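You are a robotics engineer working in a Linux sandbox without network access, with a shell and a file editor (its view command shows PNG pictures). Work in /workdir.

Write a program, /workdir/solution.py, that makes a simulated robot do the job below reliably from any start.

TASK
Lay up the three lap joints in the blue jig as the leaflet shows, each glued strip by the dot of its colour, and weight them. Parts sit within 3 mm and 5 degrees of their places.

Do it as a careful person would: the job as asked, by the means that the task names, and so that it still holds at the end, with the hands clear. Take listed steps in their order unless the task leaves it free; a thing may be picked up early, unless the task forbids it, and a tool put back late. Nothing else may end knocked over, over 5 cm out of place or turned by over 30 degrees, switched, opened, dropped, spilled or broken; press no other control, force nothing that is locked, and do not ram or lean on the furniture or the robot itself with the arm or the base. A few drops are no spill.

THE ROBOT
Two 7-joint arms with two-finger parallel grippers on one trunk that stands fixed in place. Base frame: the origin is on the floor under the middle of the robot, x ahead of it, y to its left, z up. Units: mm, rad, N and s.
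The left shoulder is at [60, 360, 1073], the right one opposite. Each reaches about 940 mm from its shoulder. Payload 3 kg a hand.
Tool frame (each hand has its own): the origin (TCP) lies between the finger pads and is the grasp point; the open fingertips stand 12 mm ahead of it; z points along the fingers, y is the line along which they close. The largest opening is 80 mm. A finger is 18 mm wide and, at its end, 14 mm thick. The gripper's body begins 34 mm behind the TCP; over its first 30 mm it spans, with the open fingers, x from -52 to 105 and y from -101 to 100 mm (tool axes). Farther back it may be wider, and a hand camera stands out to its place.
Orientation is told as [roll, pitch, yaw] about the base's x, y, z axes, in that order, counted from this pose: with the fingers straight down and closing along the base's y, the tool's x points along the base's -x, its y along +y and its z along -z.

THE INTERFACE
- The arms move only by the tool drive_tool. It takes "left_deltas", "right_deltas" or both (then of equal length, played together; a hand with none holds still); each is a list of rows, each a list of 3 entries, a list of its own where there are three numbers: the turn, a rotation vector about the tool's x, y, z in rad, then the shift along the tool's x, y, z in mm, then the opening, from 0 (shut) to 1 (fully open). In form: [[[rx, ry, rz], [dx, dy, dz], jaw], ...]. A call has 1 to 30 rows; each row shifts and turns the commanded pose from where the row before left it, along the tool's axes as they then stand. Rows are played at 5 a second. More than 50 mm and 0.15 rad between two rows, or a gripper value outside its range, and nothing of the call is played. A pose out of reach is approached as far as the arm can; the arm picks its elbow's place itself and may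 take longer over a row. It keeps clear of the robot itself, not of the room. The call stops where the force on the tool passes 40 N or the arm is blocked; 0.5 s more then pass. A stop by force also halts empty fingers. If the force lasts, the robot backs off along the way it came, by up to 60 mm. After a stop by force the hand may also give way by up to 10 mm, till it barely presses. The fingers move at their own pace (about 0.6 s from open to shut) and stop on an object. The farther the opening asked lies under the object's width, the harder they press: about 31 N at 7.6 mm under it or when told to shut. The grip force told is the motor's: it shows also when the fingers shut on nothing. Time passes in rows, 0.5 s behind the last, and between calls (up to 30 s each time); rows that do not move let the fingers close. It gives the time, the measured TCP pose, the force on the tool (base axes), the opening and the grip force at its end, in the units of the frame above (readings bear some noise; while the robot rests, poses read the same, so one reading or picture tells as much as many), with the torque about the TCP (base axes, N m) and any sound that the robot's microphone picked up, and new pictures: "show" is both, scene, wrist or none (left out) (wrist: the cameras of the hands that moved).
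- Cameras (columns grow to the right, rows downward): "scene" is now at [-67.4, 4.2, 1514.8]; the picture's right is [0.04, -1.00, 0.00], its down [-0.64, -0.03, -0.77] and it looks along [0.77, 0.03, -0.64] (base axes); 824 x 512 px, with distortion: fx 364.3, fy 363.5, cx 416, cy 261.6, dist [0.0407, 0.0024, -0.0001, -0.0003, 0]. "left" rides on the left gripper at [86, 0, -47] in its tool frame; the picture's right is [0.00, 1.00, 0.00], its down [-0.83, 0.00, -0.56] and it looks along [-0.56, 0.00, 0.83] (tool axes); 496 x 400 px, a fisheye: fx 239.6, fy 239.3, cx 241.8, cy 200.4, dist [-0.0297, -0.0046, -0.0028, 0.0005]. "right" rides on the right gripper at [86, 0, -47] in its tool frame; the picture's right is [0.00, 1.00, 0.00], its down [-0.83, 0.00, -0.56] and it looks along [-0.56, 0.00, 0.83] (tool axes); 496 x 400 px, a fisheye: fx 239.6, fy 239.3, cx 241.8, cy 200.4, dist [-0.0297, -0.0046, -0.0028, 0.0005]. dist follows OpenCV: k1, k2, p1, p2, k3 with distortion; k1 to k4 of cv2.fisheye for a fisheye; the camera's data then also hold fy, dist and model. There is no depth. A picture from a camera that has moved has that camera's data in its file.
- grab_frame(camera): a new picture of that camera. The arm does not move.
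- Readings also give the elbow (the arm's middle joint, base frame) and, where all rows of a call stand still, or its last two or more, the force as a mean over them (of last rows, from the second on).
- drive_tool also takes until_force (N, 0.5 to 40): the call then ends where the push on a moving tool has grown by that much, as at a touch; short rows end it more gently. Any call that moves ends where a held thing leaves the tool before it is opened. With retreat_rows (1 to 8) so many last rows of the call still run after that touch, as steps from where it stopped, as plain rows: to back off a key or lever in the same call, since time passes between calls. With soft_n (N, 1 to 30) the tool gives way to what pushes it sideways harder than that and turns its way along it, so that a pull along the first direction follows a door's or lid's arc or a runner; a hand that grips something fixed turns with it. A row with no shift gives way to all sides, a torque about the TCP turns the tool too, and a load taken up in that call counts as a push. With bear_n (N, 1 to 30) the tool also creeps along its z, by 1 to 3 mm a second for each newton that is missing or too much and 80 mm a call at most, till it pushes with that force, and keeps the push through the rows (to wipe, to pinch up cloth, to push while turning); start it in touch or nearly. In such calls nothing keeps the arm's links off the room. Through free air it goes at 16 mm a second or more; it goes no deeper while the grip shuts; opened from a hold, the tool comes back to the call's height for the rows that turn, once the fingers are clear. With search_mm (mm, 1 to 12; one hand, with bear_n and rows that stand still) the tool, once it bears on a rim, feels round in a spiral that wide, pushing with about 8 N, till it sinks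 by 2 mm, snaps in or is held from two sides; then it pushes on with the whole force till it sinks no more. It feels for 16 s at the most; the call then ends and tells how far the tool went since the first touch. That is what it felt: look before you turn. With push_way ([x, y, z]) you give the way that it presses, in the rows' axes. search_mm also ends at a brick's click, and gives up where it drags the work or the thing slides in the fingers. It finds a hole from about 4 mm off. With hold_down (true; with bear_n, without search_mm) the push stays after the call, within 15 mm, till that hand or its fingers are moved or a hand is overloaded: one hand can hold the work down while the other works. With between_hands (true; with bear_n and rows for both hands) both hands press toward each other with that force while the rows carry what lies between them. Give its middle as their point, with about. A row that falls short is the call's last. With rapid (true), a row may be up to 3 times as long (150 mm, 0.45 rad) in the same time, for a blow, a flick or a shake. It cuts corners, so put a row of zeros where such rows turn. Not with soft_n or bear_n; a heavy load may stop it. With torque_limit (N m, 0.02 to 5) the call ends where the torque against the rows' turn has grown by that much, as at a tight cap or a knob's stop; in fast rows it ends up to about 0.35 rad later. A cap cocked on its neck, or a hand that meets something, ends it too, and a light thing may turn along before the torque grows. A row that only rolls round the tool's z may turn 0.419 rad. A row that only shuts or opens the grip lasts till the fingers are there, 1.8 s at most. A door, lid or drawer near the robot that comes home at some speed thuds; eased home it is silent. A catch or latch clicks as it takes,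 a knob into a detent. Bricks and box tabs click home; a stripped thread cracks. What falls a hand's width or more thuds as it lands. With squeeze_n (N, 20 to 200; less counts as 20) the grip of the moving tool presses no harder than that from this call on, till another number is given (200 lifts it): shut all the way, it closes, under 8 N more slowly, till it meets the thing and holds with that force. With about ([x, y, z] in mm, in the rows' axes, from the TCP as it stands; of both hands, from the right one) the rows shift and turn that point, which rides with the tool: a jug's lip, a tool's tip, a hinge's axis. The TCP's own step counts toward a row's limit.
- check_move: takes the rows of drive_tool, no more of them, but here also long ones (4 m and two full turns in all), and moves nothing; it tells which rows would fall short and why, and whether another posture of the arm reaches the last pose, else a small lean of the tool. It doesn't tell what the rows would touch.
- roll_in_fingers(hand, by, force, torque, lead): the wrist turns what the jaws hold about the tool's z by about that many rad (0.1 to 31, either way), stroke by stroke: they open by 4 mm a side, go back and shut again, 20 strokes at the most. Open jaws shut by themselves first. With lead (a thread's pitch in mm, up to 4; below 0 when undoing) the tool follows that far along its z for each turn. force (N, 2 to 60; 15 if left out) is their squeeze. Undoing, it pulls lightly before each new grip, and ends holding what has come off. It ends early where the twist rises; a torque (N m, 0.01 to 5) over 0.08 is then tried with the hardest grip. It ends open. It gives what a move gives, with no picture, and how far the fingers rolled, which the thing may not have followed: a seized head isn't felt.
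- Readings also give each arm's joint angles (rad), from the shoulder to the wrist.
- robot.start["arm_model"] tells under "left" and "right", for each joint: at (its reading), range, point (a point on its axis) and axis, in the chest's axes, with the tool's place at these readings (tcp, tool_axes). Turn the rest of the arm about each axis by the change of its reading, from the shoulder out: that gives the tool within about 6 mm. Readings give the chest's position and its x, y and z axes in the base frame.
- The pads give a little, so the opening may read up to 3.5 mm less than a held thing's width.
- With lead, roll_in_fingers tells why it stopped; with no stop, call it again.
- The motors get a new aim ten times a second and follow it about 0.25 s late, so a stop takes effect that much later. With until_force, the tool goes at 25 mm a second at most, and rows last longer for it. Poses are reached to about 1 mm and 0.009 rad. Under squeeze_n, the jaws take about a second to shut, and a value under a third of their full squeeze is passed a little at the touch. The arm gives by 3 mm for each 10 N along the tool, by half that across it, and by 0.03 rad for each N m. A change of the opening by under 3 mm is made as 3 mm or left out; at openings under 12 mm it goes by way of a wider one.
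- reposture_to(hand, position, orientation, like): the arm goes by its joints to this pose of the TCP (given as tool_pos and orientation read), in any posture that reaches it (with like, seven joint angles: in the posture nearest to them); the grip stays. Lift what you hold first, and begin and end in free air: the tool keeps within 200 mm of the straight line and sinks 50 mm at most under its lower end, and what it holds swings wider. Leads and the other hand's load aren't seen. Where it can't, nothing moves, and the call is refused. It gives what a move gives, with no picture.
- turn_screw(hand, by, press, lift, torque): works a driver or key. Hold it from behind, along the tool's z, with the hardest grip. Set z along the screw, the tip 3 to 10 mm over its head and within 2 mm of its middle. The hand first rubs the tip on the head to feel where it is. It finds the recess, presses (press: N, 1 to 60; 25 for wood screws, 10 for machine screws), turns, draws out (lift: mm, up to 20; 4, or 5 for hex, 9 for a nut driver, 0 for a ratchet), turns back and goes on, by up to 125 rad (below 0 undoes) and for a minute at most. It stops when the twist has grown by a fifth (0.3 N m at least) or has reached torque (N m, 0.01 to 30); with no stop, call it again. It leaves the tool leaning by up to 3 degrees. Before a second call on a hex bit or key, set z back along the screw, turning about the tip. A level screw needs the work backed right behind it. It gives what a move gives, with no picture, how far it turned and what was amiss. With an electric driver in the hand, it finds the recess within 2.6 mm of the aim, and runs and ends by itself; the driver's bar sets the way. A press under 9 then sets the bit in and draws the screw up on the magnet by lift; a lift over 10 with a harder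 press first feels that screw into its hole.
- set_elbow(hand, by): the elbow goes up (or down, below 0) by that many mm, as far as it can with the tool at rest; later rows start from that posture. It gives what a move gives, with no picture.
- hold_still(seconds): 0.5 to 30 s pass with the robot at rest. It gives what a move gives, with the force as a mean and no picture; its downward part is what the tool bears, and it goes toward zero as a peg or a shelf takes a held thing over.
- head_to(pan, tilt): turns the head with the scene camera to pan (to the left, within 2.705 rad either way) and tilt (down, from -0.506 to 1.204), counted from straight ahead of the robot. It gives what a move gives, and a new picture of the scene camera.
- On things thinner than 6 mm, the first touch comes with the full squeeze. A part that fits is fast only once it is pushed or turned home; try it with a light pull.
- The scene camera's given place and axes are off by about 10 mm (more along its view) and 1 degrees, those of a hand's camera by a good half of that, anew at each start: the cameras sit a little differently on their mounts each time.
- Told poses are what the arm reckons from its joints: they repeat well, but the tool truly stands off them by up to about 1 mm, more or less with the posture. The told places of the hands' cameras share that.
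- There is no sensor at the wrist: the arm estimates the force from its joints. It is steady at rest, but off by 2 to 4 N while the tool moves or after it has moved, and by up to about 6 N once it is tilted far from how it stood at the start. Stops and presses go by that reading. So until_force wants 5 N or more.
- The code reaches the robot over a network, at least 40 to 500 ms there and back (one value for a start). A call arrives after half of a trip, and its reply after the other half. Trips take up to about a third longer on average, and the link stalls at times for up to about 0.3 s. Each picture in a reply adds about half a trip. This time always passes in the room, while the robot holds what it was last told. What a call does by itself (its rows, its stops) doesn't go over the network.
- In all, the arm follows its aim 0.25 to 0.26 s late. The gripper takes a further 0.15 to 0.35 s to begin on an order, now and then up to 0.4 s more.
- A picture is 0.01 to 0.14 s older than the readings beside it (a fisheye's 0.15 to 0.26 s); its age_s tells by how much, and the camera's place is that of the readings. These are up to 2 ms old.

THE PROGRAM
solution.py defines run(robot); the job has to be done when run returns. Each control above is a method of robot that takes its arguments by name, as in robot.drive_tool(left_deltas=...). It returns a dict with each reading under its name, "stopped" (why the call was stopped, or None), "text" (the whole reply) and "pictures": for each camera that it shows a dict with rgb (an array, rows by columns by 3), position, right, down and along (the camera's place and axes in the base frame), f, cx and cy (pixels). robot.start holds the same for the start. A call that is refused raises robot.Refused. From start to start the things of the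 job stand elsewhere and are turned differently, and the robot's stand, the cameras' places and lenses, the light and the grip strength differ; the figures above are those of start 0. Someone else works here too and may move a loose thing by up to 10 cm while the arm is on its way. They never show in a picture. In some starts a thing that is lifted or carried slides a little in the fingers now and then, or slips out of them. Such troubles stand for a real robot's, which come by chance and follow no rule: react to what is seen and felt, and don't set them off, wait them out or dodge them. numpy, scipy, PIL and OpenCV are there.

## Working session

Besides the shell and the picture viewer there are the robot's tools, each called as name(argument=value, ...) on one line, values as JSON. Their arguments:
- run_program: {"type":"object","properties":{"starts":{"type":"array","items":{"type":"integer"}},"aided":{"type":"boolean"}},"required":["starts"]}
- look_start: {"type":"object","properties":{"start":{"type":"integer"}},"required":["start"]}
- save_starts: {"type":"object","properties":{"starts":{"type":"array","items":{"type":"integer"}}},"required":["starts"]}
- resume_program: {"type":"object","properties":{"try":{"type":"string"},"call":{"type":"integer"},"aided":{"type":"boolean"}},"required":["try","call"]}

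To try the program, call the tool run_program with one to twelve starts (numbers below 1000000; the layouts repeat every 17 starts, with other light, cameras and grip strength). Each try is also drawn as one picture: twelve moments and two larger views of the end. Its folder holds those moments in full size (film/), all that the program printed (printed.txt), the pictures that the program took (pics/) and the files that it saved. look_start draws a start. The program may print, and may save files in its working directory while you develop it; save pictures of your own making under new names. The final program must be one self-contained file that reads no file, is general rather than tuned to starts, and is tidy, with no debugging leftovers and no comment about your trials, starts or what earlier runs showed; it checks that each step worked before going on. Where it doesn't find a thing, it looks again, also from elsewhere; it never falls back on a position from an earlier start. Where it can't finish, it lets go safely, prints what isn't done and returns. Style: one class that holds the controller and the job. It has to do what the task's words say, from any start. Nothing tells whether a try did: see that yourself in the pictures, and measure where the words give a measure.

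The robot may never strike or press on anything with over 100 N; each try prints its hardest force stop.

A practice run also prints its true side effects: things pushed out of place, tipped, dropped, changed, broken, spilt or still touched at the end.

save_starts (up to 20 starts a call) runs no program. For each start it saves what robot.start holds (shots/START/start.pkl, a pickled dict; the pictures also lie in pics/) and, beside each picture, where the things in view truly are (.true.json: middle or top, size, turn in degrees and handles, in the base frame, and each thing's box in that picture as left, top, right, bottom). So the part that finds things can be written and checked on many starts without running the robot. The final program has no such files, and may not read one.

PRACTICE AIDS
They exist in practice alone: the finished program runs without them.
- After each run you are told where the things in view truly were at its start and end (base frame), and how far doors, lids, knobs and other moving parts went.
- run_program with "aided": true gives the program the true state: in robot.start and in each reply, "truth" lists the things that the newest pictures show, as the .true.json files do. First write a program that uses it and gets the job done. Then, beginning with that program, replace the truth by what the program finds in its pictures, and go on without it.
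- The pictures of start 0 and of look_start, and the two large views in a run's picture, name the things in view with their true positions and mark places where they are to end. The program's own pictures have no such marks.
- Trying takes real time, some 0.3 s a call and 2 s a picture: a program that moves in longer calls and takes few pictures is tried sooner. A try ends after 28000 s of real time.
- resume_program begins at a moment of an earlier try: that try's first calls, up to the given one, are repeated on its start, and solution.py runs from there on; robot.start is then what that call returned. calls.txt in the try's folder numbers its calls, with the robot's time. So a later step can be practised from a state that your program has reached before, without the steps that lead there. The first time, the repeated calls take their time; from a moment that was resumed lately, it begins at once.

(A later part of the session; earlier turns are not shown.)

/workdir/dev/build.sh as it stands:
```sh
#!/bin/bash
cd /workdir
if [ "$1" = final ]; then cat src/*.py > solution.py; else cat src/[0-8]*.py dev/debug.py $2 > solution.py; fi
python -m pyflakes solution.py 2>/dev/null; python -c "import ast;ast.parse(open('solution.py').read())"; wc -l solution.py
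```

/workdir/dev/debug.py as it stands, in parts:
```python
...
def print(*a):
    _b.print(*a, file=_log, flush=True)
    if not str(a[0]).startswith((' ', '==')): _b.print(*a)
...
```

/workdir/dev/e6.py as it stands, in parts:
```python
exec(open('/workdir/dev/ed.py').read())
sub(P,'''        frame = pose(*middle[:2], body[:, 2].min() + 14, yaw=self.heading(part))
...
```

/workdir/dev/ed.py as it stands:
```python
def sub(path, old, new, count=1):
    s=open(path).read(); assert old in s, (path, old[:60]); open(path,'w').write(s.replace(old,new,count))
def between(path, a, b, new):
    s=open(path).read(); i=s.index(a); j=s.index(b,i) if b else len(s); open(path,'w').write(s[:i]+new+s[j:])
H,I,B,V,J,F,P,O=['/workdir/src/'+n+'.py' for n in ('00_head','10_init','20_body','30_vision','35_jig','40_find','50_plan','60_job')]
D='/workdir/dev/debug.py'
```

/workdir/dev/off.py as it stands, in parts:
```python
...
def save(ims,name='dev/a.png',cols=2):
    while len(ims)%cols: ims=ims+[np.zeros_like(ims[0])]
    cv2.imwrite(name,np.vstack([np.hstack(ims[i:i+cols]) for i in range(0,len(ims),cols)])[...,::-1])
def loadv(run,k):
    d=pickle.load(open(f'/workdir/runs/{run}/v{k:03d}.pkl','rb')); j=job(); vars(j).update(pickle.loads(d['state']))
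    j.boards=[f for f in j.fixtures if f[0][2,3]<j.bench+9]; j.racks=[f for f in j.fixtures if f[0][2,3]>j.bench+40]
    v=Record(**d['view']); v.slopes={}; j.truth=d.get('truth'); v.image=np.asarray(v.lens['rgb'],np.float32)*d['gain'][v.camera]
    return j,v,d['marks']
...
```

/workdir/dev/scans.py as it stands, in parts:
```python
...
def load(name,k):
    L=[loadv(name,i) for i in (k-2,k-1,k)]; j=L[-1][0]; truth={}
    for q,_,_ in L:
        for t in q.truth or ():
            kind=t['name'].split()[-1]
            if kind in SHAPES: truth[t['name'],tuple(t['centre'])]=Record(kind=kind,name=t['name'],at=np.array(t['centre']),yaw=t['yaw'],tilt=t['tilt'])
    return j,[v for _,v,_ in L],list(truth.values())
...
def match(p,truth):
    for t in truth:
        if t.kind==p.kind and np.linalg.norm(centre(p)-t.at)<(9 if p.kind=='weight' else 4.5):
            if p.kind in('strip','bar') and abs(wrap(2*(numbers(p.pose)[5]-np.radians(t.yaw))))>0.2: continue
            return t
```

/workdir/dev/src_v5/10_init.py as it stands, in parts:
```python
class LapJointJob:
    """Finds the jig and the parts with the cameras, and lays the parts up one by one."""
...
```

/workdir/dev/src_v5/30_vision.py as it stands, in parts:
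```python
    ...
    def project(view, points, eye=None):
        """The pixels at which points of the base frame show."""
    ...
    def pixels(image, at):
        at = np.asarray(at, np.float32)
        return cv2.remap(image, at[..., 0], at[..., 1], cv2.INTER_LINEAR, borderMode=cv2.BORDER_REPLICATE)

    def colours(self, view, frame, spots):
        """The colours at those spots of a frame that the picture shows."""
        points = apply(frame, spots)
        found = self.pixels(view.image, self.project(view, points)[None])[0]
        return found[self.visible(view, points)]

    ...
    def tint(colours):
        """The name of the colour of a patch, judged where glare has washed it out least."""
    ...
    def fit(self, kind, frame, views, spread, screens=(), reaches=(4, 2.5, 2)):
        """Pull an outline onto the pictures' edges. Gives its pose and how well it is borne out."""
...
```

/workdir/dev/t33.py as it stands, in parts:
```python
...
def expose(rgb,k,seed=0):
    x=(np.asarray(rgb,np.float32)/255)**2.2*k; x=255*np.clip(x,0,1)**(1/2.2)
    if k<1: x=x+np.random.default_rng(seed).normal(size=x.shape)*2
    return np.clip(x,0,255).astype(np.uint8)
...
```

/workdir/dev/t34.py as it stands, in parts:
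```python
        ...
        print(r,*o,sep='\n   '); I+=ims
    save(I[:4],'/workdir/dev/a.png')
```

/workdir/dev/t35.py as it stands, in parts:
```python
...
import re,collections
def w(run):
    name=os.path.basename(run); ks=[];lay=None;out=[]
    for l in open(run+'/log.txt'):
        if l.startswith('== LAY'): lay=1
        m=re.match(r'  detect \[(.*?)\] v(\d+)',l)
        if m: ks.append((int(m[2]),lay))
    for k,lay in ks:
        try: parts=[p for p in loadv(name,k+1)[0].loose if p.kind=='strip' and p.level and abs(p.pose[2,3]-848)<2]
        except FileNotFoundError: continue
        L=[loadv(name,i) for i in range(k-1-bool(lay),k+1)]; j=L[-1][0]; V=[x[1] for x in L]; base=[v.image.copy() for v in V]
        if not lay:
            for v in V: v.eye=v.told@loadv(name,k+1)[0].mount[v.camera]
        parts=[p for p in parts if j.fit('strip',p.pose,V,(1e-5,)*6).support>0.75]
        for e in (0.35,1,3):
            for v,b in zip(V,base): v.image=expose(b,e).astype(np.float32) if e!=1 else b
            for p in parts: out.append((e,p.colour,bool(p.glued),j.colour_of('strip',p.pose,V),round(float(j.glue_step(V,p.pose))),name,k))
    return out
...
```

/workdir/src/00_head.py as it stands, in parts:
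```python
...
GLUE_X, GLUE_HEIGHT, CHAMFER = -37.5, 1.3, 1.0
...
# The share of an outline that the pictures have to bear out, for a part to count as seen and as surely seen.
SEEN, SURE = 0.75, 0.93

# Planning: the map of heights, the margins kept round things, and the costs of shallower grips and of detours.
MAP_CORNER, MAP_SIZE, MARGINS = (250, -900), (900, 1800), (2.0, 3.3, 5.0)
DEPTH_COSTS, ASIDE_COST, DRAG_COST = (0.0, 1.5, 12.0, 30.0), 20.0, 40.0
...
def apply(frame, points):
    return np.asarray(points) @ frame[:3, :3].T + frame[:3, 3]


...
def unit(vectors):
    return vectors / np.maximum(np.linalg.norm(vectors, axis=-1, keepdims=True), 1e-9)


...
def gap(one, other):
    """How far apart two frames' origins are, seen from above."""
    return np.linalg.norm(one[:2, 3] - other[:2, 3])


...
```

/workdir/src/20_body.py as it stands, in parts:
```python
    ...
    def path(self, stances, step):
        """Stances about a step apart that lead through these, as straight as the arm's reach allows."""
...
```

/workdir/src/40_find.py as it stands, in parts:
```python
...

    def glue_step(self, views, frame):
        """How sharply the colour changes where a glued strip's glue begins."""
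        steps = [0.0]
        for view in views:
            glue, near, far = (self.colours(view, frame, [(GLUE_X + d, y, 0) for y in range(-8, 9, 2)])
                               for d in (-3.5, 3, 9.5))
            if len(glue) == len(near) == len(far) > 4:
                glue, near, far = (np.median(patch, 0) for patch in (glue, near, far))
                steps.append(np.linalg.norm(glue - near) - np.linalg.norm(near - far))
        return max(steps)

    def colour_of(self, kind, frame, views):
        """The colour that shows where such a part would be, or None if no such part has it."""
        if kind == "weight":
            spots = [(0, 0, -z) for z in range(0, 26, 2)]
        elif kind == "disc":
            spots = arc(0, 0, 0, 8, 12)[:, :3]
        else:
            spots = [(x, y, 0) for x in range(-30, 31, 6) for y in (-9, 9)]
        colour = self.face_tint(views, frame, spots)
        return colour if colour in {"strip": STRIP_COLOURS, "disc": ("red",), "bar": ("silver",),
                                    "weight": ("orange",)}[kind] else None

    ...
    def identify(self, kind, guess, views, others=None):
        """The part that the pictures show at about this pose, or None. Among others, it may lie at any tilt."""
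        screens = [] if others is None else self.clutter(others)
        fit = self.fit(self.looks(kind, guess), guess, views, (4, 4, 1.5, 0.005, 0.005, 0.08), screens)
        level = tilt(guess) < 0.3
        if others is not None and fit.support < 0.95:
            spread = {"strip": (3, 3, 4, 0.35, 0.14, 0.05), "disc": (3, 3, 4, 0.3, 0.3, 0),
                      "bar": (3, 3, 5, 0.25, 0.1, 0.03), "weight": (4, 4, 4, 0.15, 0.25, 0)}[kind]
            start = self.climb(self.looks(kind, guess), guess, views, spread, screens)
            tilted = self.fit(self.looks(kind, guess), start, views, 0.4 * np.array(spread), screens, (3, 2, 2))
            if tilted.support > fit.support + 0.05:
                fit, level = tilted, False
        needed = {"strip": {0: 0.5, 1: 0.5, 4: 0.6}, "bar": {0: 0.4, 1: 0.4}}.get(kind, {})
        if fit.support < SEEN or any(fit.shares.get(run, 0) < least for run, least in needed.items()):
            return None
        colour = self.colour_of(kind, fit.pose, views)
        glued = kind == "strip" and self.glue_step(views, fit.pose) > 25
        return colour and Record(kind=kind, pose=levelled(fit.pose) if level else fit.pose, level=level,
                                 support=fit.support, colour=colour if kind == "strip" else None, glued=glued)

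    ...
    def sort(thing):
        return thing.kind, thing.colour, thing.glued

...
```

```bash
cd /workdir/dev; python - <<'E'
import pickle,collections
R=pickle.load(open('/tmp/glue.pkl','rb'))
print([r[1:] for r in R if r[0]==1 and not r[2] and r[4]>15])
print([r[1:] for r in R if r[0]==1 and r[2] and r[4]<34])
E
```

```text
[('orange', False, 'orange', 23, '017_start64', 12), ('silver', False, 'silver', 16, '018_start8', 81), ('silver', False, 'silver', 18, '018_start8', 93), ('orange', False, 'orange', 20, '019_start105', 12), ('silver', False, 'silver', 18, '020_start1', 12), ('silver', False, 'silver', 20, '025_start11', 88), ('orange', False, 'orange', 21, '025_start12', 16), ('silver', False, 'silver', 18, '025_start12', 102), ('green', False, 'green', 144, '025_start13', 39), ('silver', False, 'silver', 20, '025_start7', 74), ('silver', False, 'silver', 24, '026_start15', 37), ('silver', False, 'silver', 17, '026_start15', 70), ('silver', False, 'silver', 20, '026_start15', 78), ('silver', False, 'silver', 21, '026_start15', 86), ('silver', False, 'silver', 23, '026_start15', 102)]
[('orange', True, 'orange', 29, '018_start3', 12), ('orange', True, 'orange', 26, '020_start1', 12), ('orange', True, 'orange', 33, '020_start3', 16), ('green', True, 'green', 24, '020_start3', 20), ('orange', True, 'orange', 12, '020_start3', 20), ('orange', True, 'orange', 21, '020_start3', 150), ('green', True, 'green', 30, '020_start3', 150), ('orange', True, 'orange', 0, '020_start3', 153), ('orange', True, 'orange', 0, '020_start3', 162), ('green', True, 'green', 0, '020_start3', 162), ('orange', True, 'orange', 5, '020_start3', 165)]
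```

```bash
cd /workdir/dev; sed -e 's/round(float(j.glue_step(V,p.pose)))/raw(j,V,p.pose)/' -e '/^    for e in (0.35,1,3):$/,$d' -e 's#/tmp/glue.pkl#/tmp/glue2.pkl#' t35.py > t36.py; python - <<'E'
s=open('/workdir/dev/t36.py').read()
s=s.replace("def w(run):","""def raw(j,V,frame):
    out=[]
    for view in V:
        P=[j.colours(view,frame,[(GLUE_X+d,y,0) for y in range(-8,9,2)]) for d in (-8,-6,-3.5,3,6,9.5)]
        if min(map(len,P))>4: out.append(np.array([np.median(p,0) for p in P]))
    return out,[j.colours(v,frame,[(x, y, 0) for x in range(-30, 31, 6) for y in (-9, 9)]) for v in V]
def w(run):""")
open('/workdir/dev/t36.py','w').write(s)
E
python t36.py; cat > t37.py <<'E'
import pickle,numpy as np
np.set_printoptions(precision=0,suppress=True,linewidth=170)
R=[r for r in pickle.load(open('/tmp/glue2.pkl','rb')) if r[5:]!=('025_start13',39)]
def y1(c): return (min(c[0],c[1])-c[2])
def y2(c): return 255*(min(c[0],c[1])-c[2])/(max(c)+20)
def y3(c): return 255*((c[0]+c[1])/2-c[2])/(max(c)+20)
def y4(c): return 255*(c[1]-c[2])/(max(c)+20)
M={'old':lambda p:np.linalg.norm(p[2]-p[3])-np.linalg.norm(p[3]-p[5])}
for n,y in (('y1',y1),('y2',y2),('y4',y4)):
    M[n]=lambda p,y=y:y(p[2])-y(p[3])-abs(y(p[3])-y(p[5]))
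    M[n+'m']=lambda p,y=y:min(y(p[1]),y(p[2]))-max(y(p[3]),y(p[5]))
for n,m in M.items():
    for e in (0.35,1,3):
        f=lambda r:max([0]+[m(p) for p in r[4][0]])
        P=np.sort([f(r) for r in R if r[0]==e and not r[2]]); G=np.sort([f(r) for r in R if r[0]==e and r[2] and r[6]<=16]); G2=np.sort([f(r) for r in R if r[0]==e and r[2] and r[6]>16])
        print(n,e,'plain',P[-5:],'glued first',G[:6],'later',G2[:9])
E
python t37.py
```

```text
old 0.35 plain [14. 14. 14. 14. 14.] glued first [18. 19. 19. 20. 20. 23.] later [ 0.  0.  0.  3.  6. 14. 15. 18. 26.]
old 1 plain [21. 21. 23. 23. 24.] glued first [26. 29. 33. 34. 34. 34.] later [ 0.  0.  0.  5. 12. 21. 24. 30. 39.]
old 3 plain [26. 27. 29. 31. 41.] glued first [ 0.  0. 29. 31. 33. 33.] later [ 0.  0.  0.  0.  0.  0.  0.  7. 13.]
y1 0.35 plain [ 6.  6. 14. 28. 43.] glued first [ 0.  3. 10. 17. 17. 18.] later [0. 0. 0. 0. 0. 0. 0. 0. 2.]
y1 1 plain [ 6. 10. 29. 48. 65.] glued first [ 1.  9. 27. 30. 32. 32.] later [0. 0. 0. 0. 0. 0. 0. 0. 6.]
y1 3 plain [14. 16. 16. 18. 41.] glued first [ 0.  0.  1. 28. 29. 31.] later [0. 0. 0. 0. 0. 0. 0. 0. 0.]
y1m 0.35 plain [ 7.  7. 17. 30. 43.] glued first [ 0.  2. 14. 17. 20. 20.] later [ 0.  0.  0.  0.  0.  0.  4.  7. 14.]
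y1m 1 plain [11. 12. 29. 50. 67.] glued first [ 0.  9. 23. 32. 33. 34.] later [ 0.  0.  0.  0.  0.  5.  6. 10. 24.]
y1m 3 plain [21. 22. 29. 46. 61.] glued first [ 0.  0.  2. 29. 29. 31.] later [ 0.  0.  0.  0.  0.  2.  6. 12. 20.]
y2 0.35 plain [ 9. 12. 22. 40. 65.] glued first [ 0.  6. 15. 24. 24. 28.] later [0. 0. 0. 0. 0. 0. 1. 1. 5.]
y2 1 plain [ 6. 17. 28. 45. 63.] glued first [ 1.  9. 26. 27. 29. 30.] later [ 0.  0.  0.  0.  0.  0.  3.  4. 10.]
y2 3 plain [13. 15. 15. 16. 38.] glued first [ 0.  0.  1. 26. 27. 28.] later [0. 0. 0. 0. 0. 0. 0. 0. 1.]
y2m 0.35 plain [12. 16. 26. 43. 66.] glued first [ 0.  6. 20. 25. 28. 29.] later [ 0.  0.  0.  1.  4.  6. 12. 14. 15.]
y2m 1 plain [12. 17. 29. 46. 66.] glued first [ 0.  9. 21. 30. 31. 31.] later [ 0.  0.  2.  2.  5. 11. 12. 15. 19.]
y2m 3 plain [19. 21. 27. 42. 57.] glued first [ 0.  0.  2. 27. 27. 28.] later [ 0.  0.  0.  0.  0.  2.  6. 11. 19.]
y4 0.35 plain [ 8. 12. 22. 40. 65.] glued first [ 0.  6. 15. 15. 17. 24.] later [0. 0. 0. 0. 0. 0. 1. 1. 3.]
y4 1 plain [ 4. 17. 28. 45. 63.] glued first [ 0.  9. 11. 21. 26. 27.] later [0. 0. 0. 0. 0. 0. 0. 4. 4.]
y4 3 plain [13. 15. 15. 16. 38.] glued first [ 0.  0.  0.  1. 11. 26.] later [0. 0. 0. 0. 0. 0. 1. 3. 6.]
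y4m 0.35 plain [ 9. 16. 26. 43. 66.] glued first [ 0.  6. 19. 24. 25. 28.] later [0. 0. 0. 0. 1. 3. 4. 4. 8.]
y4m 1 plain [ 9. 17. 29. 46. 66.] glued first [ 0.  9. 20. 21. 30. 31.] later [ 0.  0.  0.  2.  2.  2.  4.  5. 11.]
y4m 3 plain [19. 21. 27. 42. 57.] glued first [ 0.  0.  0.  2. 27. 27.] later [ 0.  0.  0.  0.  0.  0.  2.  6. 19.]
```

```bash
cd /workdir/dev; cat > t38.py <<'E'
from t33 import *
def strips(name,k,col,glued):
    lay=k>16; P=[p for p in loadv(name,k+1)[0].loose if p.kind=='strip' and p.colour==col and p.glued==glued]
    L=[loadv(name,i) for i in range(k-1-bool(lay),k+1)]; j=L[-1][0]; V=[x[1] for x in L]
    if not lay:
        for v in V: v.eye=v.told@loadv(name,k+1)[0].mount[v.camera]
    x,y=np.meshgrid(np.arange(-56,20,.25),np.arange(-17,17,.25)); pts=apply(P[0].pose,np.stack([x,y,0*x],-1))
    ims=[np.clip(j.pixels(v.image,j.project(v,pts)),0,255).astype(np.uint8) for v in V][:2]
    im=np.hstack(ims); cv2.putText(im,f'{name[4:]} {k} {"G" if glued else "p"} {j.glue_step(V,P[0].pose):.0f}',(100,14),0,.5,(255,255,255),1); return im
R=[r for r in pickle.load(open('/tmp/glue2.pkl','rb')) if r[0]==1]
y1=lambda c:min(c[0],c[1])-c[2]
f=lambda r:max([0]+[y1(p[2])-y1(p[3])-abs(y1(p[3])-y1(p[5])) for p in r[4][0]])
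g=lambda r:max([0]+[np.linalg.norm(p[2]-p[3])-np.linalg.norm(p[3]-p[5]) for p in r[4][0]])
S=sorted([r for r in R if not r[2]],key=f)[-4:-1]+sorted([r for r in R if not r[2]],key=g)[-6:-1]+sorted([r for r in R if r[2] and r[6]<=16],key=f)[:3]+sorted([r for r in R if r[2] and r[6]<=16],key=g)[:3]
save([strips(r[5],r[6],r[1],r[2]) for r in S],'/workdir/dev/a.png',2)
E
python t38.py
```

```text
(no output)
```

View /workdir/dev/a.png

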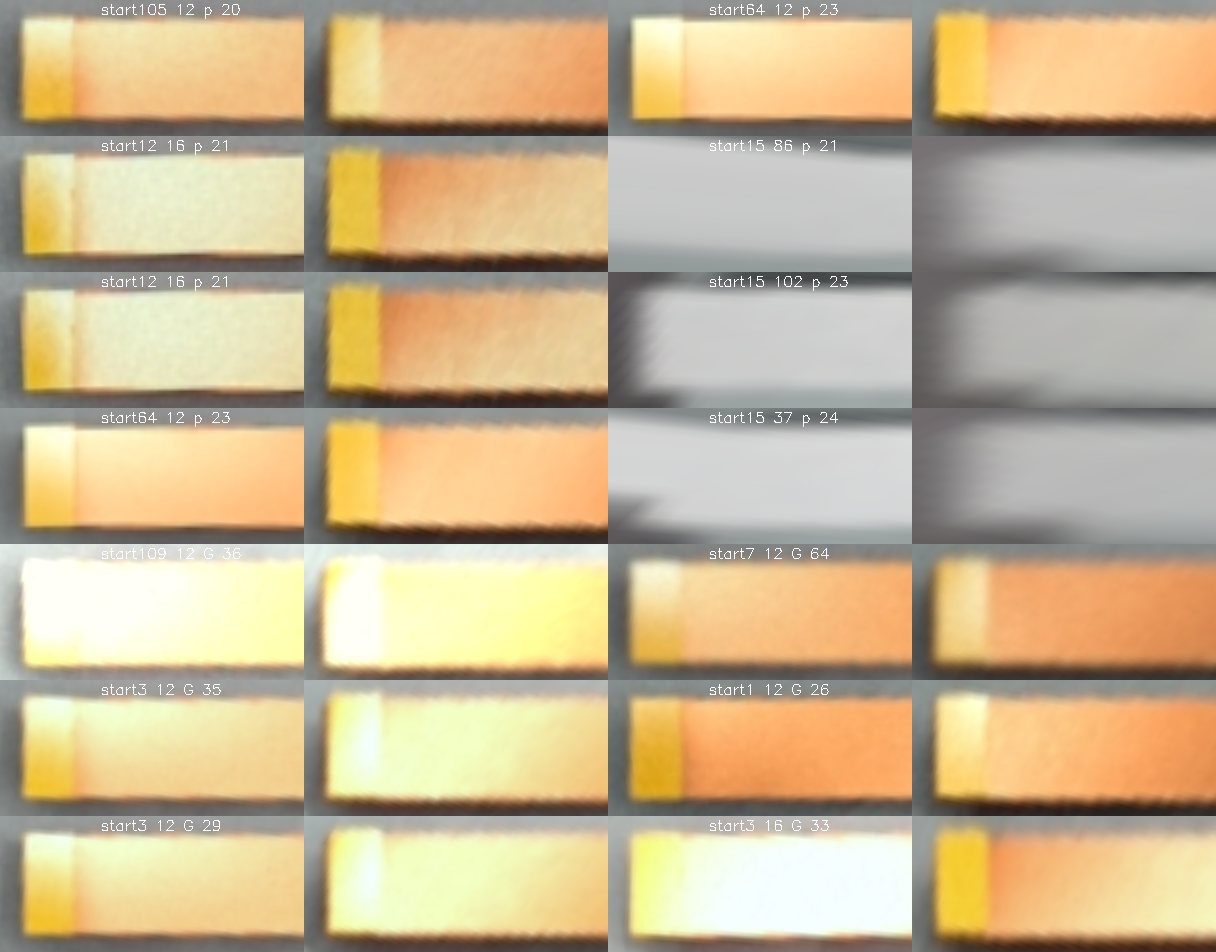

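```bash
cd /workdir/dev; cat > t39.py <<'E'
from t33 import *
import re,collections
def raw(j,V,frame):
    out=[]
    for view in V:
        P=[j.colours(view,frame,[(GLUE_X+d,y,0) for y in range(-9,10,2)]) for d in (-6,-3.5,3,6,9.5)]
        if min(map(len,P))==10: out.append(np.array(P))
    return out,[j.colours(v,frame,[(x, y, 0) for x in range(-30, 31, 6) for y in (-9, 9)]) for v in V]
def w(run):
    name=os.path.basename(run); ks=[];lay=None;out=[];first=0
    for l in open(run+'/log.txt'):
        if l.startswith('== LAY'): lay=1
        m=re.match(r'  detect \[(.*?)\] v(\d+)',l)
        if m: ks.append((int(m[2]),lay)); first=first if lay else int(m[2])
    j0=loadv(name,first+1)[0]; home=[p for p in j0.loose if p.kind=='strip']
    if len(home)!=6 or sum(p.glued for p in home)!=3: print('odd',name,[(p.colour,p.glued) for p in home]); return []
    for k,lay in ks:
        try: now=loadv(name,k+1)[0].loose
        except FileNotFoundError: continue
        L=[loadv(name,i) for i in range(k-1-bool(lay),k+1)]; j=L[-1][0]; V=[x[1] for x in L]; base=[v.image.copy() for v in V]
        if not lay:
            for v in V: v.eye=v.told@j0.mount[v.camera]
        parts=[(p,h) for p in now for h in home if p.kind=='strip' and gap(p.pose,h.pose)<3 and p.colour in(h.colour,'silver') and j.fit('strip',p.pose,V,(1e-5,)*6).support>0.75]
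        for e in (0.35,1,3):
            for v,b in zip(V,base): v.image=expose(b,e).astype(np.float32) if e!=1 else b
            for p,h in parts: out.append((e,h.colour,bool(h.glued),bool(lay),raw(j,V,p.pose),name,k))
    return out
if __name__=='__main__':
    runs=[r for r in sorted(glob.glob('/workdir/runs/0[12]*')) if int(os.path.basename(r)[:3])>=17 and os.path.exists(r+'/log.txt')]
    R=sum(Pool(2).map(w,runs),[]); pickle.dump(R,open('/tmp/glue3.pkl','wb'))
E
python t39.py; cat > t40.py <<'E'
import pickle,numpy as np
np.set_printoptions(precision=0,suppress=True,linewidth=170)
R=[r for r in pickle.load(open('/tmp/glue3.pkl','rb')) if r[5:]!=('025_start13',39)]
n=lambda v:np.linalg.norm(v,axis=-1)
def chroma(c): return 255*c/(c.mean(-1,keepdims=True)+10)
def ch2(c): return 255*c/c.max(-1,keepdims=True).clip(60)
M={'old':lambda p:(lambda q:n(q[1]-q[2])-n(q[2]-q[4]))(np.median(p,1))}
for pc in (50,75):
    M[f'line{pc}']=lambda p,pc=pc:np.percentile(n(p[1]-p[2])-n(p[2]-p[4]),pc)
    M[f'chr{pc}']=lambda p,pc=pc:(lambda q:np.percentile(n(q[1]-q[2])-n(q[2]-q[4]),pc))(ch2(p))
    M[f'chr2nd{pc}']=lambda p,pc=pc:(lambda q:np.percentile(np.minimum(n(q[1]-q[2]),n(q[1]-2*q[2]+q[4])),pc))(ch2(p))
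for name,m in M.items():
    for e in (0.35,1,3):
        f=lambda r:max([0]+[m(p) for p in r[4][0]])
        P=np.sort([f(r) for r in R if r[0]==e and not r[2]]); G=np.sort([f(r) for r in R if r[0]==e and r[2] and not r[3]]); G2=np.sort([f(r) for r in R if r[0]==e and r[2] and r[3]])
        print(name,e,'plain',P[-6:],'glued first',G[:7],'later',G2[:8])
E
python t40.py
```

```text
old 0.35 plain [ 13.  15.  15.  15.  16. 116.] glued first [ 6. 10. 14. 15. 17. 19. 19.] later [ 0.  1.  3. 10. 25. 29. 30. 31.]
old 1 plain [ 21.  22.  22.  23.  27. 187.] glued first [ 9. 13. 19. 20. 23. 28. 28.] later [ 0.  0.  6. 17. 42. 49. 52. 53.]
old 3 plain [ 22.  23.  24.  26.  34. 194.] glued first [ 0.  0.  0.  6.  6.  9. 11.] later [ 0.  0.  0. 12. 23. 35. 41. 49.]
line50 0.35 plain [ 11.  12.  14.  14.  16. 115.] glued first [ 5.  7. 15. 15. 16. 17. 18.] later [ 0.  2.  3. 10. 25. 27. 31. 31.]
line50 1 plain [ 18.  18.  22.  23.  25. 186.] glued first [ 7. 10. 22. 26. 26. 27. 27.] later [ 0.  0.  7. 16. 43. 48. 51. 52.]
line50 3 plain [ 20.  20.  22.  27.  35. 194.] glued first [ 0.  0.  0.  4.  8.  9. 10.] later [ 0.  0.  0. 11. 24. 36. 41. 49.]
chr50 0.35 plain [ 17.  19.  21.  23.  23. 220.] glued first [ 0.  2. 23. 24. 31. 31. 31.] later [ 0.  0.  0.  1. 41. 41. 46. 47.]
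chr50 1 plain [ 17.  22.  22.  24.  25. 223.] glued first [ 0.  1. 22. 26. 28. 30. 33.] later [ 0.  0.  0.  0. 44. 46. 46. 49.]
chr50 3 plain [ 18.  19.  20.  20.  23. 194.] glued first [0. 0. 0. 4. 7. 7. 9.] later [ 0.  0.  0.  2. 10. 36. 41. 49.]
chr2nd50 0.35 plain [ 22.  23.  23.  24.  26. 222.] glued first [ 3.  5. 30. 31. 32. 35. 39.] later [ 0.  2.  3. 12. 43. 50. 51. 52.]
chr2nd50 1 plain [ 19.  22.  22.  24.  25. 224.] glued first [ 1.  2. 28. 28. 36. 37. 38.] later [ 0.  1.  2. 11. 46. 49. 49. 52.]
chr2nd50 3 plain [ 20.  20.  21.  21.  24. 194.] glued first [ 0.  0.  0.  8.  8. 10. 19.] later [ 0.  3.  7. 11. 15. 36. 41. 49.]
line75 0.35 plain [ 14.  14.  16.  17.  20. 117.] glued first [10. 10. 18. 18. 20. 22. 22.] later [ 0.  5.  6. 17. 25. 29. 33. 33.]
line75 1 plain [ 21.  21.  24.  28.  30. 189.] glued first [14. 15. 29. 30. 31. 34. 35.] later [ 0.  1. 10. 26. 43. 49. 54. 55.]
line75 3 plain [ 24.  25.  27.  28.  40. 195.] glued first [ 0.  0.  4. 11. 14. 18. 21.] later [ 0.  0.  9. 17. 30. 40. 52. 64.]
chr75 0.35 plain [ 23.  25.  25.  28.  29. 222.] glued first [ 1.  3. 26. 31. 37. 37. 38.] later [ 0.  0.  1.  1. 42. 42. 50. 54.]
chr75 1 plain [ 19.  23.  23.  25.  27. 224.] glued first [ 1.  2. 29. 34. 35. 36. 37.] later [ 0.  0.  0.  1. 46. 50. 50. 53.]
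chr75 3 plain [ 23.  23.  23.  24.  27. 195.] glued first [ 0.  0.  4.  7. 10. 11. 21.] later [ 0.  0.  4.  9. 14. 40. 52. 64.]
chr2nd75 0.35 plain [ 26.  26.  27.  30.  31. 225.] glued first [ 4.  7. 40. 41. 42. 46. 49.] later [ 0.  3.  4. 14. 46. 51. 54. 55.]
chr2nd75 1 plain [ 21.  23.  24.  25.  27. 225.] glued first [ 2.  3. 39. 40. 40. 42. 45.] later [ 0.  2.  3. 12. 50. 50. 50. 56.]
chr2nd75 3 plain [ 23.  24.  24.  24.  28. 195.] glued first [ 0.  0.  4.  9. 11. 33. 33.] later [ 0.  4.  9. 15. 17. 40. 52. 64.]
```

```bash
cd /workdir/dev; python - <<'E'
s=open('t39.py').read()
s=s.replace("if min(map(len,P))==10: out.append(np.array(P))","""q=j.project(view,apply(frame,[(GLUE_X,0,0),(GLUE_X+1,0,0),(GLUE_X,1,0)])); a,b=q[1]-q[0],unit(q[2]-q[0])
        if min(map(len,P))==10: out.append((np.array(P),abs(a[0]*b[1]-a[1]*b[0])))""")
open('t39.py','w').write(s)
E
python t39.py; cat > t40.py <<'E'
import pickle,numpy as np
np.set_printoptions(precision=0,suppress=True,linewidth=170)
R=[r for r in pickle.load(open('/tmp/glue3.pkl','rb')) if r[5:]!=('025_start13',39)]
n=lambda v:np.linalg.norm(v,axis=-1)
line=lambda p:np.percentile(n(p[1]-p[2])-n(p[2]-p[4]),75)
L=sorted([(round(line(p)),round(s,2),r[1],r[5],r[6]) for r in R if r[0]==1 and not r[2] for p,s in r[4][0]])[-22:]
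print(*[(a,float(b),*c) for a,b,*c in L],sep='\n')
print('glued first',sorted([([(round(line(p)),round(float(s),1)) for p,s in r[4][0]],r[1],r[5],r[6]) for r in R if r[0]==1 and r[2] and not r[3]],key=lambda x:max(x[0],default=(0,0)))[:6])
for lim in (0.5,0.6,0.7):
  for e in (0.35,1,3):
    f=lambda r:max([0]+[line(p) for p,s in r[4][0] if s>lim])
    P=np.sort([f(r) for r in R if r[0]==e and not r[2]]); G=np.sort([f(r) for r in R if r[0]==e and r[2] and not r[3]]); G2=np.sort([f(r) for r in R if r[0]==e and r[2] and r[3]])
    print(lim,e,'plain',P[-6:],'glued first',G[:7],'later',G2[:8])
E
python t40.py
```

```text
(13, 0.2, 'orange', '026_start15', 37)
(13, 0.46, 'silver', '020_start2', 12)
(14, 0.13, 'orange', '018_start9', 64)
(14, 0.17, 'orange', '026_start15', 70)
(14, 0.46, 'silver', '020_start1', 29)
(14, 0.59, 'silver', '019_start101', 12)
(15, 0.09, 'silver', '026_start15', 55)
(15, 0.32, 'silver', '020_start4', 84)
(16, 0.53, 'silver', '022_start111', 23)
(18, 0.11, 'silver', '026_start15', 70)
(19, 0.86, 'silver', '025_start11', 88)
(20, 0.09, 'silver', '026_start15', 55)
(20, 0.11, 'silver', '026_start15', 86)
(20, 0.17, 'silver', '026_start15', 102)
(21, 0.11, 'silver', '026_start15', 78)
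(21, 0.89, 'silver', '025_start7', 24)
(24, 0.12, 'silver', '026_start15', 37)
(28, 0.17, 'silver', '026_start15', 102)
(30, 0.1, 'silver', '026_start15', 70)
(177, 1.03, 'green', '020_start4', 54)
(179, 0.93, 'green', '020_start4', 54)
(189, 1.15, 'green', '020_start4', 54)
glued first [([(14, 0.1)], 'green', '020_start3', 20), ([(15, 0.1)], 'orange', '020_start3', 20), ([(25, 1.1), (29, 1.0)], 'orange', '017_start64', 12), ([(1, 1.1), (30, 1.0)], 'orange', '025_start12', 16), ([(7, 1.1), (31, 0.9)], 'orange', '019_start105', 12), ([(25, 1.2), (34, 0.9)], 'orange', '019_start108', 12)]
0.5 0.35 plain [  8.   8.   9.  10.  10. 117.] glued first [ 0.  0. 18. 18. 20. 22. 22.] later [ 0.  0.  0.  0.  0. 25. 29. 33.]
0.5 1 plain [ 12.  14.  16.  19.  21. 189.] glued first [ 0.  0. 29. 30. 31. 34. 35.] later [ 0.  0.  0.  0.  0. 43. 49. 54.]
0.5 3 plain [ 16.  17.  18.  19.  27. 195.] glued first [ 0.  0.  0.  0.  4. 11. 21.] later [ 0.  0.  0.  0.  0.  9. 33. 52.]
0.6 0.35 plain [  7.   8.   8.   9.  10. 117.] glued first [ 0.  0.  0.  0. 18. 18. 20.] later [0. 0. 0. 0. 0. 0. 0. 0.]
0.6 1 plain [ 12.  12.  12.  19.  21. 189.] glued first [ 0.  0.  0.  0. 29. 30. 31.] later [0. 0. 0. 0. 0. 0. 0. 0.]
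0.6 3 plain [ 15.  15.  16.  17.  19. 195.] glued first [0. 0. 0. 0. 0. 0. 4.] later [0. 0. 0. 0. 0. 0. 0. 0.]
0.7 0.35 plain [  7.   8.   8.   9.  10. 117.] glued first [ 0.  0.  0.  0.  0.  0. 18.] later [0. 0. 0. 0. 0. 0. 0. 0.]
0.7 1 plain [ 10.  11.  12.  19.  21. 189.] glued first [ 0.  0.  0.  0.  0.  0. 29.] later [0. 0. 0. 0. 0. 0. 0. 0.]
0.7 3 plain [ 15.  15.  16.  17.  19. 195.] glued first [0. 0. 0. 0. 0. 0. 0.] later [0. 0. 0. 0. 0. 0. 0. 0.]
```

```bash
cd /workdir/dev; cat >> t40.py <<'E'
for e in (0.35,1,3):
    for c in ('orange','green','silver'):
        f=lambda r:max([0]+[line(p) for p,s in r[4][0] if s>0.25])
        print(e,c,'plain',np.sort([f(r) for r in R if r[0]==e and not r[2] and r[1]==c])[-6:],'glued',np.sort([f(r) for r in R if r[0]==e and r[2] and r[1]==c])[:9])
from off import *
for r in R:
    if r[0]==3 and not r[3] and LapJointJob.tint(np.vstack(r[4][1]))!=r[1]: print(r[1],r[5],r[6],LapJointJob.tint(np.vstack(r[4][1])),[(len(c),np.median(c,0).round().tolist(),c[np.argmax(np.ptp(c,axis=1))].round().tolist()) for c in r[4][1] if len(c)])
E
python t40.py | tail -32 | grep -v "^0\.[567] " | cut -c1-220
```

```text
0.35 orange plain [5. 6. 6. 6. 6. 8.] glued [ 0.  0.  0.  0.  5. 18. 18. 20. 22.]
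0.35 green plain [  4.   5.   5.   6.   7. 117.] glued [ 0. 72. 73. 80. 80. 81. 82. 82. 83.]
0.35 silver plain [ 8.  8.  8.  9. 10. 10.] glued [54. 58. 58. 60. 62. 63. 64. 64. 66.]
1 orange plain [ 8.  8.  8.  9.  9. 12.] glued [ 0.  0.  0.  0.  1. 29. 30. 31. 34.]
1 green plain [  7.   7.   7.   8.  10. 189.] glued [  0. 114. 116. 128. 131. 132. 133. 134. 134.]
1 silver plain [14. 14. 15. 16. 19. 21.] glued [ 92.  95.  95.  98. 101. 104. 105. 106. 108.]
3 orange plain [13. 14. 15. 15. 17. 19.] glued [0. 0. 0. 0. 0. 0. 0. 4. 9.]
3 green plain [  9.  10.  10.  11.  16. 195.] glued [ 0. 62. 63. 69. 76. 84. 85. 86. 88.]
3 silver plain [ 9.  9.  9. 18. 20. 27.] glued [ 52.  93.  94.  96.  98. 107. 109. 110. 112.]
orange 017_start64 12 silver [(22, [255.0, 255.0, 234.0], [255.0, 255.0, 194.0]), (22, [255.0, 255.0, 230.0], [255.0, 255.0, 160.0])]
green 018_start10 12 silver [(22, [255.0, 255.0, 255.0], [255.0, 255.0, 255.0]), (22, [240.0, 255.0, 255.0], [211.0, 255.0, 250.0])]
orange 018_start3 12 silver [(22, [255.0, 255.0, 238.0], [255.0, 255.0, 229.0]), (22, [255.0, 255.0, 255.0], [255.0, 255.0, 178.0])]
green 018_start3 12 silver [(22, [232.0, 255.0, 255.0], [217.0, 255.0, 246.0]), (22, [207.0, 255.0, 242.0], [189.0, 255.0, 223.0])]
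orange 018_start9 12 silver [(22, [255.0, 255.0, 255.0], [255.0, 255.0, 224.0]), (22, [255.0, 255.0, 238.0], [255.0, 252.0, 153.0])]
green 018_start9 12 silver [(22, [239.0, 255.0, 255.0], [211.0, 255.0, 243.0]), (22, [228.0, 255.0, 255.0], [191.0, 255.0, 224.0])]
green 019_start101 12 silver [(22, [250.0, 255.0, 255.0], [219.0, 255.0, 255.0]), (22, [239.0, 255.0, 255.0], [177.0, 255.0, 217.0])]
green 019_start104 16 silver [(22, [255.0, 255.0, 255.0], [226.0, 255.0, 255.0]), (22, [211.0, 255.0, 249.0], [189.0, 255.0, 229.0])]
green 019_start107 12 silver [(22, [255.0, 255.0, 255.0], [246.0, 255.0, 255.0]), (22, [239.0, 255.0, 255.0], [207.0, 255.0, 244.0])]
green 019_start109 12 silver [(22, [230.0, 255.0, 255.0], [203.0, 255.0, 245.0]), (22, [255.0, 255.0, 255.0], [255.0, 255.0, 255.0])]
green 019_start109 12 silver [(22, [255.0, 255.0, 255.0], [255.0, 255.0, 255.0]), (22, [255.0, 255.0, 255.0], [247.0, 255.0, 255.0])]
orange 019_start109 12 silver [(22, [255.0, 255.0, 255.0], [255.0, 255.0, 255.0]), (22, [255.0, 255.0, 255.0], [255.0, 255.0, 214.0])]
orange 020_start3 16 silver [(22, [255.0, 255.0, 255.0], [255.0, 255.0, 255.0]), (22, [255.0, 255.0, 255.0], [255.0, 255.0, 176.0])]
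orange 022_start3 12 silver [(22, [255.0, 255.0, 241.0], [255.0, 255.0, 228.0]), (22, [255.0, 255.0, 255.0], [255.0, 255.0, 181.0])]
green 022_start3 12 silver [(22, [230.0, 255.0, 254.0], [218.0, 255.0, 246.0]), (22, [212.0, 255.0, 247.0], [191.0, 255.0, 228.0])]
green 025_start11 12 silver [(22, [219.0, 255.0, 253.0], [198.0, 255.0, 239.0]), (22, [224.0, 255.0, 254.0], [189.0, 255.0, 226.0])]
orange 025_start12 16 silver [(22, [255.0, 255.0, 255.0], [255.0, 255.0, 254.0]), (22, [255.0, 255.0, 230.0], [255.0, 240.0, 146.0])]
orange 025_start13 16 silver [(22, [255.0, 255.0, 255.0], [255.0, 255.0, 255.0]), (22, [255.0, 255.0, 225.0], [255.0, 254.0, 164.0])]
green 025_start5 12 silver [(22, [255.0, 255.0, 255.0], [245.0, 255.0, 255.0]), (22, [251.0, 255.0, 255.0], [216.0, 255.0, 255.0])]
green 026_start15 12 silver [(22, [255.0, 255.0, 255.0], [248.0, 255.0, 255.0]), (22, [234.0, 255.0, 255.0], [216.0, 255.0, 254.0])]
```

```bash
cd /workdir; python - <<'E'
exec(open('/workdir/dev/ed.py').read())
between(F,'''    def glue_step(''','''    def colour_of(''','''    def glue_step(self, views, frame):
        """How sharply the colour changes where a glued strip's glue begins, where glare leaves it to be seen."""
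        steps = [0.0]
        for view in views:
            glue, near, far = (self.colours(view, frame, [(GLUE_X + d, y, 0) for y in range(-9, 10, 2)])
                               for d in (-3.5, 3, 9.5))
            if len(glue) == len(near) == len(far) > 4:
                step = np.linalg.norm(glue - near, axis=1) - np.linalg.norm(near - far, axis=1)
                steps.append(np.percentile(step / (near.max(1) + 10), 75))
        return max(steps)

''')
sub(F,'''        glued = kind == "strip" and self.glue_step(views, fit.pose) > 25
''','''        glued = kind == "strip" and colour is not None and self.glue_step(views, fit.pose) > GLUE_STEPS[colour]
''')
sub(H,'''SEEN, SURE = 0.75, 0.93
''','''SEEN, SURE = 0.75, 0.93
# How far the yellow glue stands out from a strip of each colour, at the least, as a share of its brightness.
GLUE_STEPS = {"green": 0.17, "orange": 0.085, "silver": 0.17}
''')
E
dev/build.sh; cd dev; sed -e 's/raw(j,V,p.pose)/float(j.glue_step(V,p.pose))/' -e 's#glue3#glue4#' t39.py > t41.py; python t41.py; python - <<'E'
import pickle,numpy as np
np.set_printoptions(precision=3,suppress=True,linewidth=170)
R=[r for r in pickle.load(open('/tmp/glue4.pkl','rb')) if r[5:]!=('025_start13',39)]
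for e in (0.35,1,3):
    for c in ('orange','green','silver'):
        print(e,c,'plain',np.sort([r[4] for r in R if r[0]==e and not r[2] and r[1]==c])[-5:],'glued',np.sort([r[4] for r in R if r[0]==e and r[2] and r[1]==c])[:9])
E
grep -n -B3 -A8 "v54 " ../runs/020_start4/log.txt | grep -E "detect|strip|TRUE|LAY" | cut -c1-170
```

```text
1608 solution.py
0.35 orange plain [0.059 0.06  0.07  0.078 0.078] glued [0.    0.037 0.054 0.073 0.105 0.128 0.128 0.133 0.133]
0.35 green plain [0.048 0.052 0.056 0.058 0.778] glued [0.082 0.502 0.505 0.559 0.576 0.599 0.616 0.627 0.632]
0.35 silver plain [0.106 0.116 0.135 0.136 0.142] glued [0.39  0.393 0.422 0.436 0.443 0.449 0.454 0.468 0.473]
1 orange plain [0.066 0.067 0.069 0.078 0.082] glued [0.    0.004 0.054 0.075 0.111 0.122 0.129 0.132 0.134]
1 green plain [0.043 0.046 0.047 0.063 0.792] glued [0.077 0.505 0.507 0.565 0.595 0.617 0.641 0.644 0.65 ]
1 silver plain [0.111 0.121 0.126 0.137 0.143] glued [0.384 0.389 0.434 0.437 0.457 0.464 0.464 0.478 0.491]
3 orange plain [0.085 0.088 0.088 0.09  0.093] glued [0.    0.    0.    0.    0.015 0.036 0.041 0.053 0.066]
3 green plain [0.039 0.042 0.052 0.06  0.737] glued [0.067 0.233 0.239 0.261 0.287 0.318 0.32  0.323 0.333]
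3 silver plain [0.076 0.077 0.108 0.127 0.153] glued [0.198 0.35  0.356 0.361 0.37  0.402 0.412 0.415 0.424]
253:  detect [671.84  72.7 ] v54 9.2s lacking []
254-      strip green False [692.32 112.72 842.73 | 0.0 0.0 -88.2] sup 0.85 True
255-      TRUE glued copper strip [692.0, 165.0, 844.0] yaw -81.0 tilt 5 [838.0, 850.0] in jig [-266.  -68.  -11.]
256-      TRUE glued laminate strip [765.0, 100.0, 839.0] yaw -88.0 tilt 0 [838.0, 841.0] in jig [-200.    5.  -16.]
257-      TRUE plain laminate strip [692.0, 113.0, 842.0] yaw -88.0 tilt 176 [838.0, 846.0] in jig [-214.  -68.  -13.]
261-    v55 fit strip [671.57 114.91 848.43 | -0.0 0.0 91.6] d [-0.86 -0.15 -0.57 | -0.0 0.0 -0.1] sup 1.00 [1. 1. 1. 1. 1.]
```

```bash
cd /workdir; python - <<'E'
exec(open('/workdir/dev/ed.py').read())
sub(F,'''            if len(glue) == len(near) == len(far) > 4:
''','''            if len(glue) == len(near) == len(far) > 4 and gap(view.eye, frame) < 260:
''')
sub(F,'''"""How sharply the colour changes where a glued strip's glue begins, where glare leaves it to be seen."""''','''"""How sharply the colour changes where a glued strip's glue begins, in the best of the near pictures."""''')
E
dev/build.sh; cd dev; python t41.py; python - <<'E'
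import pickle,numpy as np
np.set_printoptions(precision=3,suppress=True,linewidth=170)
R=[r for r in pickle.load(open('/tmp/glue4.pkl','rb')) if r[5:]!=('025_start13',39)]
for e in (0.35,1,3):
    for c in ('orange','green','silver'):
        print(e,c,'plain',np.sort([r[4] for r in R if r[0]==e and not r[2] and r[1]==c])[-5:],'glued',np.sort([r[4] for r in R if r[0]==e and r[2] and r[1]==c])[:10])
print([r[5:] for r in R if r[0]==1 and r[2] and r[4]<0.09])
E
```

```text
1608 solution.py
0.35 orange plain [0.034 0.035 0.036 0.037 0.052] glued [0.    0.    0.    0.    0.    0.105 0.128 0.128 0.133 0.14 ]
0.35 green plain [0.041 0.048 0.056 0.058 0.778] glued [0.    0.502 0.505 0.559 0.564 0.576 0.599 0.616 0.627 0.632]
0.35 silver plain [0.055 0.055 0.06  0.068 0.073] glued [0.05  0.128 0.161 0.203 0.218 0.224 0.251 0.253 0.256 0.473]
1 orange plain [0.034 0.034 0.036 0.038 0.05 ] glued [0.    0.    0.    0.    0.    0.111 0.122 0.129 0.132 0.139]
1 green plain [0.04  0.043 0.047 0.063 0.792] glued [0.    0.505 0.507 0.565 0.565 0.595 0.617 0.641 0.644 0.65 ]
1 silver plain [0.05  0.06  0.065 0.073 0.1  ] glued [0.063 0.119 0.19  0.221 0.248 0.248 0.253 0.268 0.278 0.491]
3 orange plain [0.052 0.056 0.058 0.062 0.072] glued [0.    0.    0.    0.    0.    0.    0.    0.015 0.036 0.041]
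3 green plain [0.037 0.039 0.042 0.06  0.737] glued [0.    0.233 0.239 0.261 0.287 0.318 0.32  0.323 0.333 0.335]
3 silver plain [0.    0.    0.    0.003 0.034] glued [0.    0.    0.    0.    0.    0.001 0.005 0.007 0.162 0.35 ]
[('020_start3', 20), ('020_start3', 20), ('020_start3', 150), ('020_start3', 153), ('020_start3', 162), ('020_start3', 165), ('025_start11', 30)]
```

```bash
cd /workdir; for d in 320 370; do sed -i -E "s/gap\(view.eye, frame\) < [0-9]+/gap(view.eye, frame) < $d/" src/40_find.py; cd dev; python t41.py; python - <<'E'
import pickle,numpy as np
np.set_printoptions(precision=3,suppress=True,linewidth=170)
R=[r for r in pickle.load(open('/tmp/glue4.pkl','rb')) if r[5:]!=('025_start13',39)]
for e in (0.35,1,3):
    for c in ('orange','silver'):
        print(e,c,'plain',np.sort([r[4] for r in R if r[0]==e and not r[2] and r[1]==c])[-4:],'glued',np.sort([r[4] for r in R if r[0]==e and r[2] and r[1]==c])[:8])
E
cd ..; done
```

```text
0.35 orange plain [0.035 0.036 0.037 0.052] glued [0.    0.    0.    0.    0.    0.105 0.128 0.128]
0.35 silver plain [0.068 0.071 0.073 0.092] glued [0.39  0.393 0.422 0.436 0.443 0.449 0.454 0.468]
1 orange plain [0.034 0.036 0.038 0.05 ] glued [0.    0.    0.    0.    0.    0.111 0.122 0.129]
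1 silver plain [0.075 0.075 0.1   0.121] glued [0.384 0.389 0.434 0.437 0.457 0.464 0.464 0.478]
3 orange plain [0.056 0.058 0.062 0.072] glued [0.    0.    0.    0.    0.    0.    0.    0.015]
3 silver plain [0.034 0.035 0.077 0.127] glued [0.198 0.35  0.356 0.361 0.368 0.37  0.412 0.415]
0.35 orange plain [0.035 0.036 0.037 0.052] glued [0.    0.    0.    0.    0.    0.105 0.128 0.128]
0.35 silver plain [0.068 0.071 0.073 0.092] glued [0.39  0.393 0.422 0.436 0.443 0.449 0.454 0.468]
1 orange plain [0.034 0.036 0.038 0.05 ] glued [0.    0.    0.    0.    0.    0.111 0.122 0.129]
1 silver plain [0.075 0.087 0.1   0.121] glued [0.384 0.389 0.434 0.437 0.457 0.464 0.464 0.478]
3 orange plain [0.056 0.058 0.062 0.072] glued [0.    0.    0.    0.    0.    0.    0.    0.015]
3 silver plain [0.049 0.076 0.077 0.127] glued [0.198 0.35  0.356 0.361 0.37  0.402 0.412 0.415]
```

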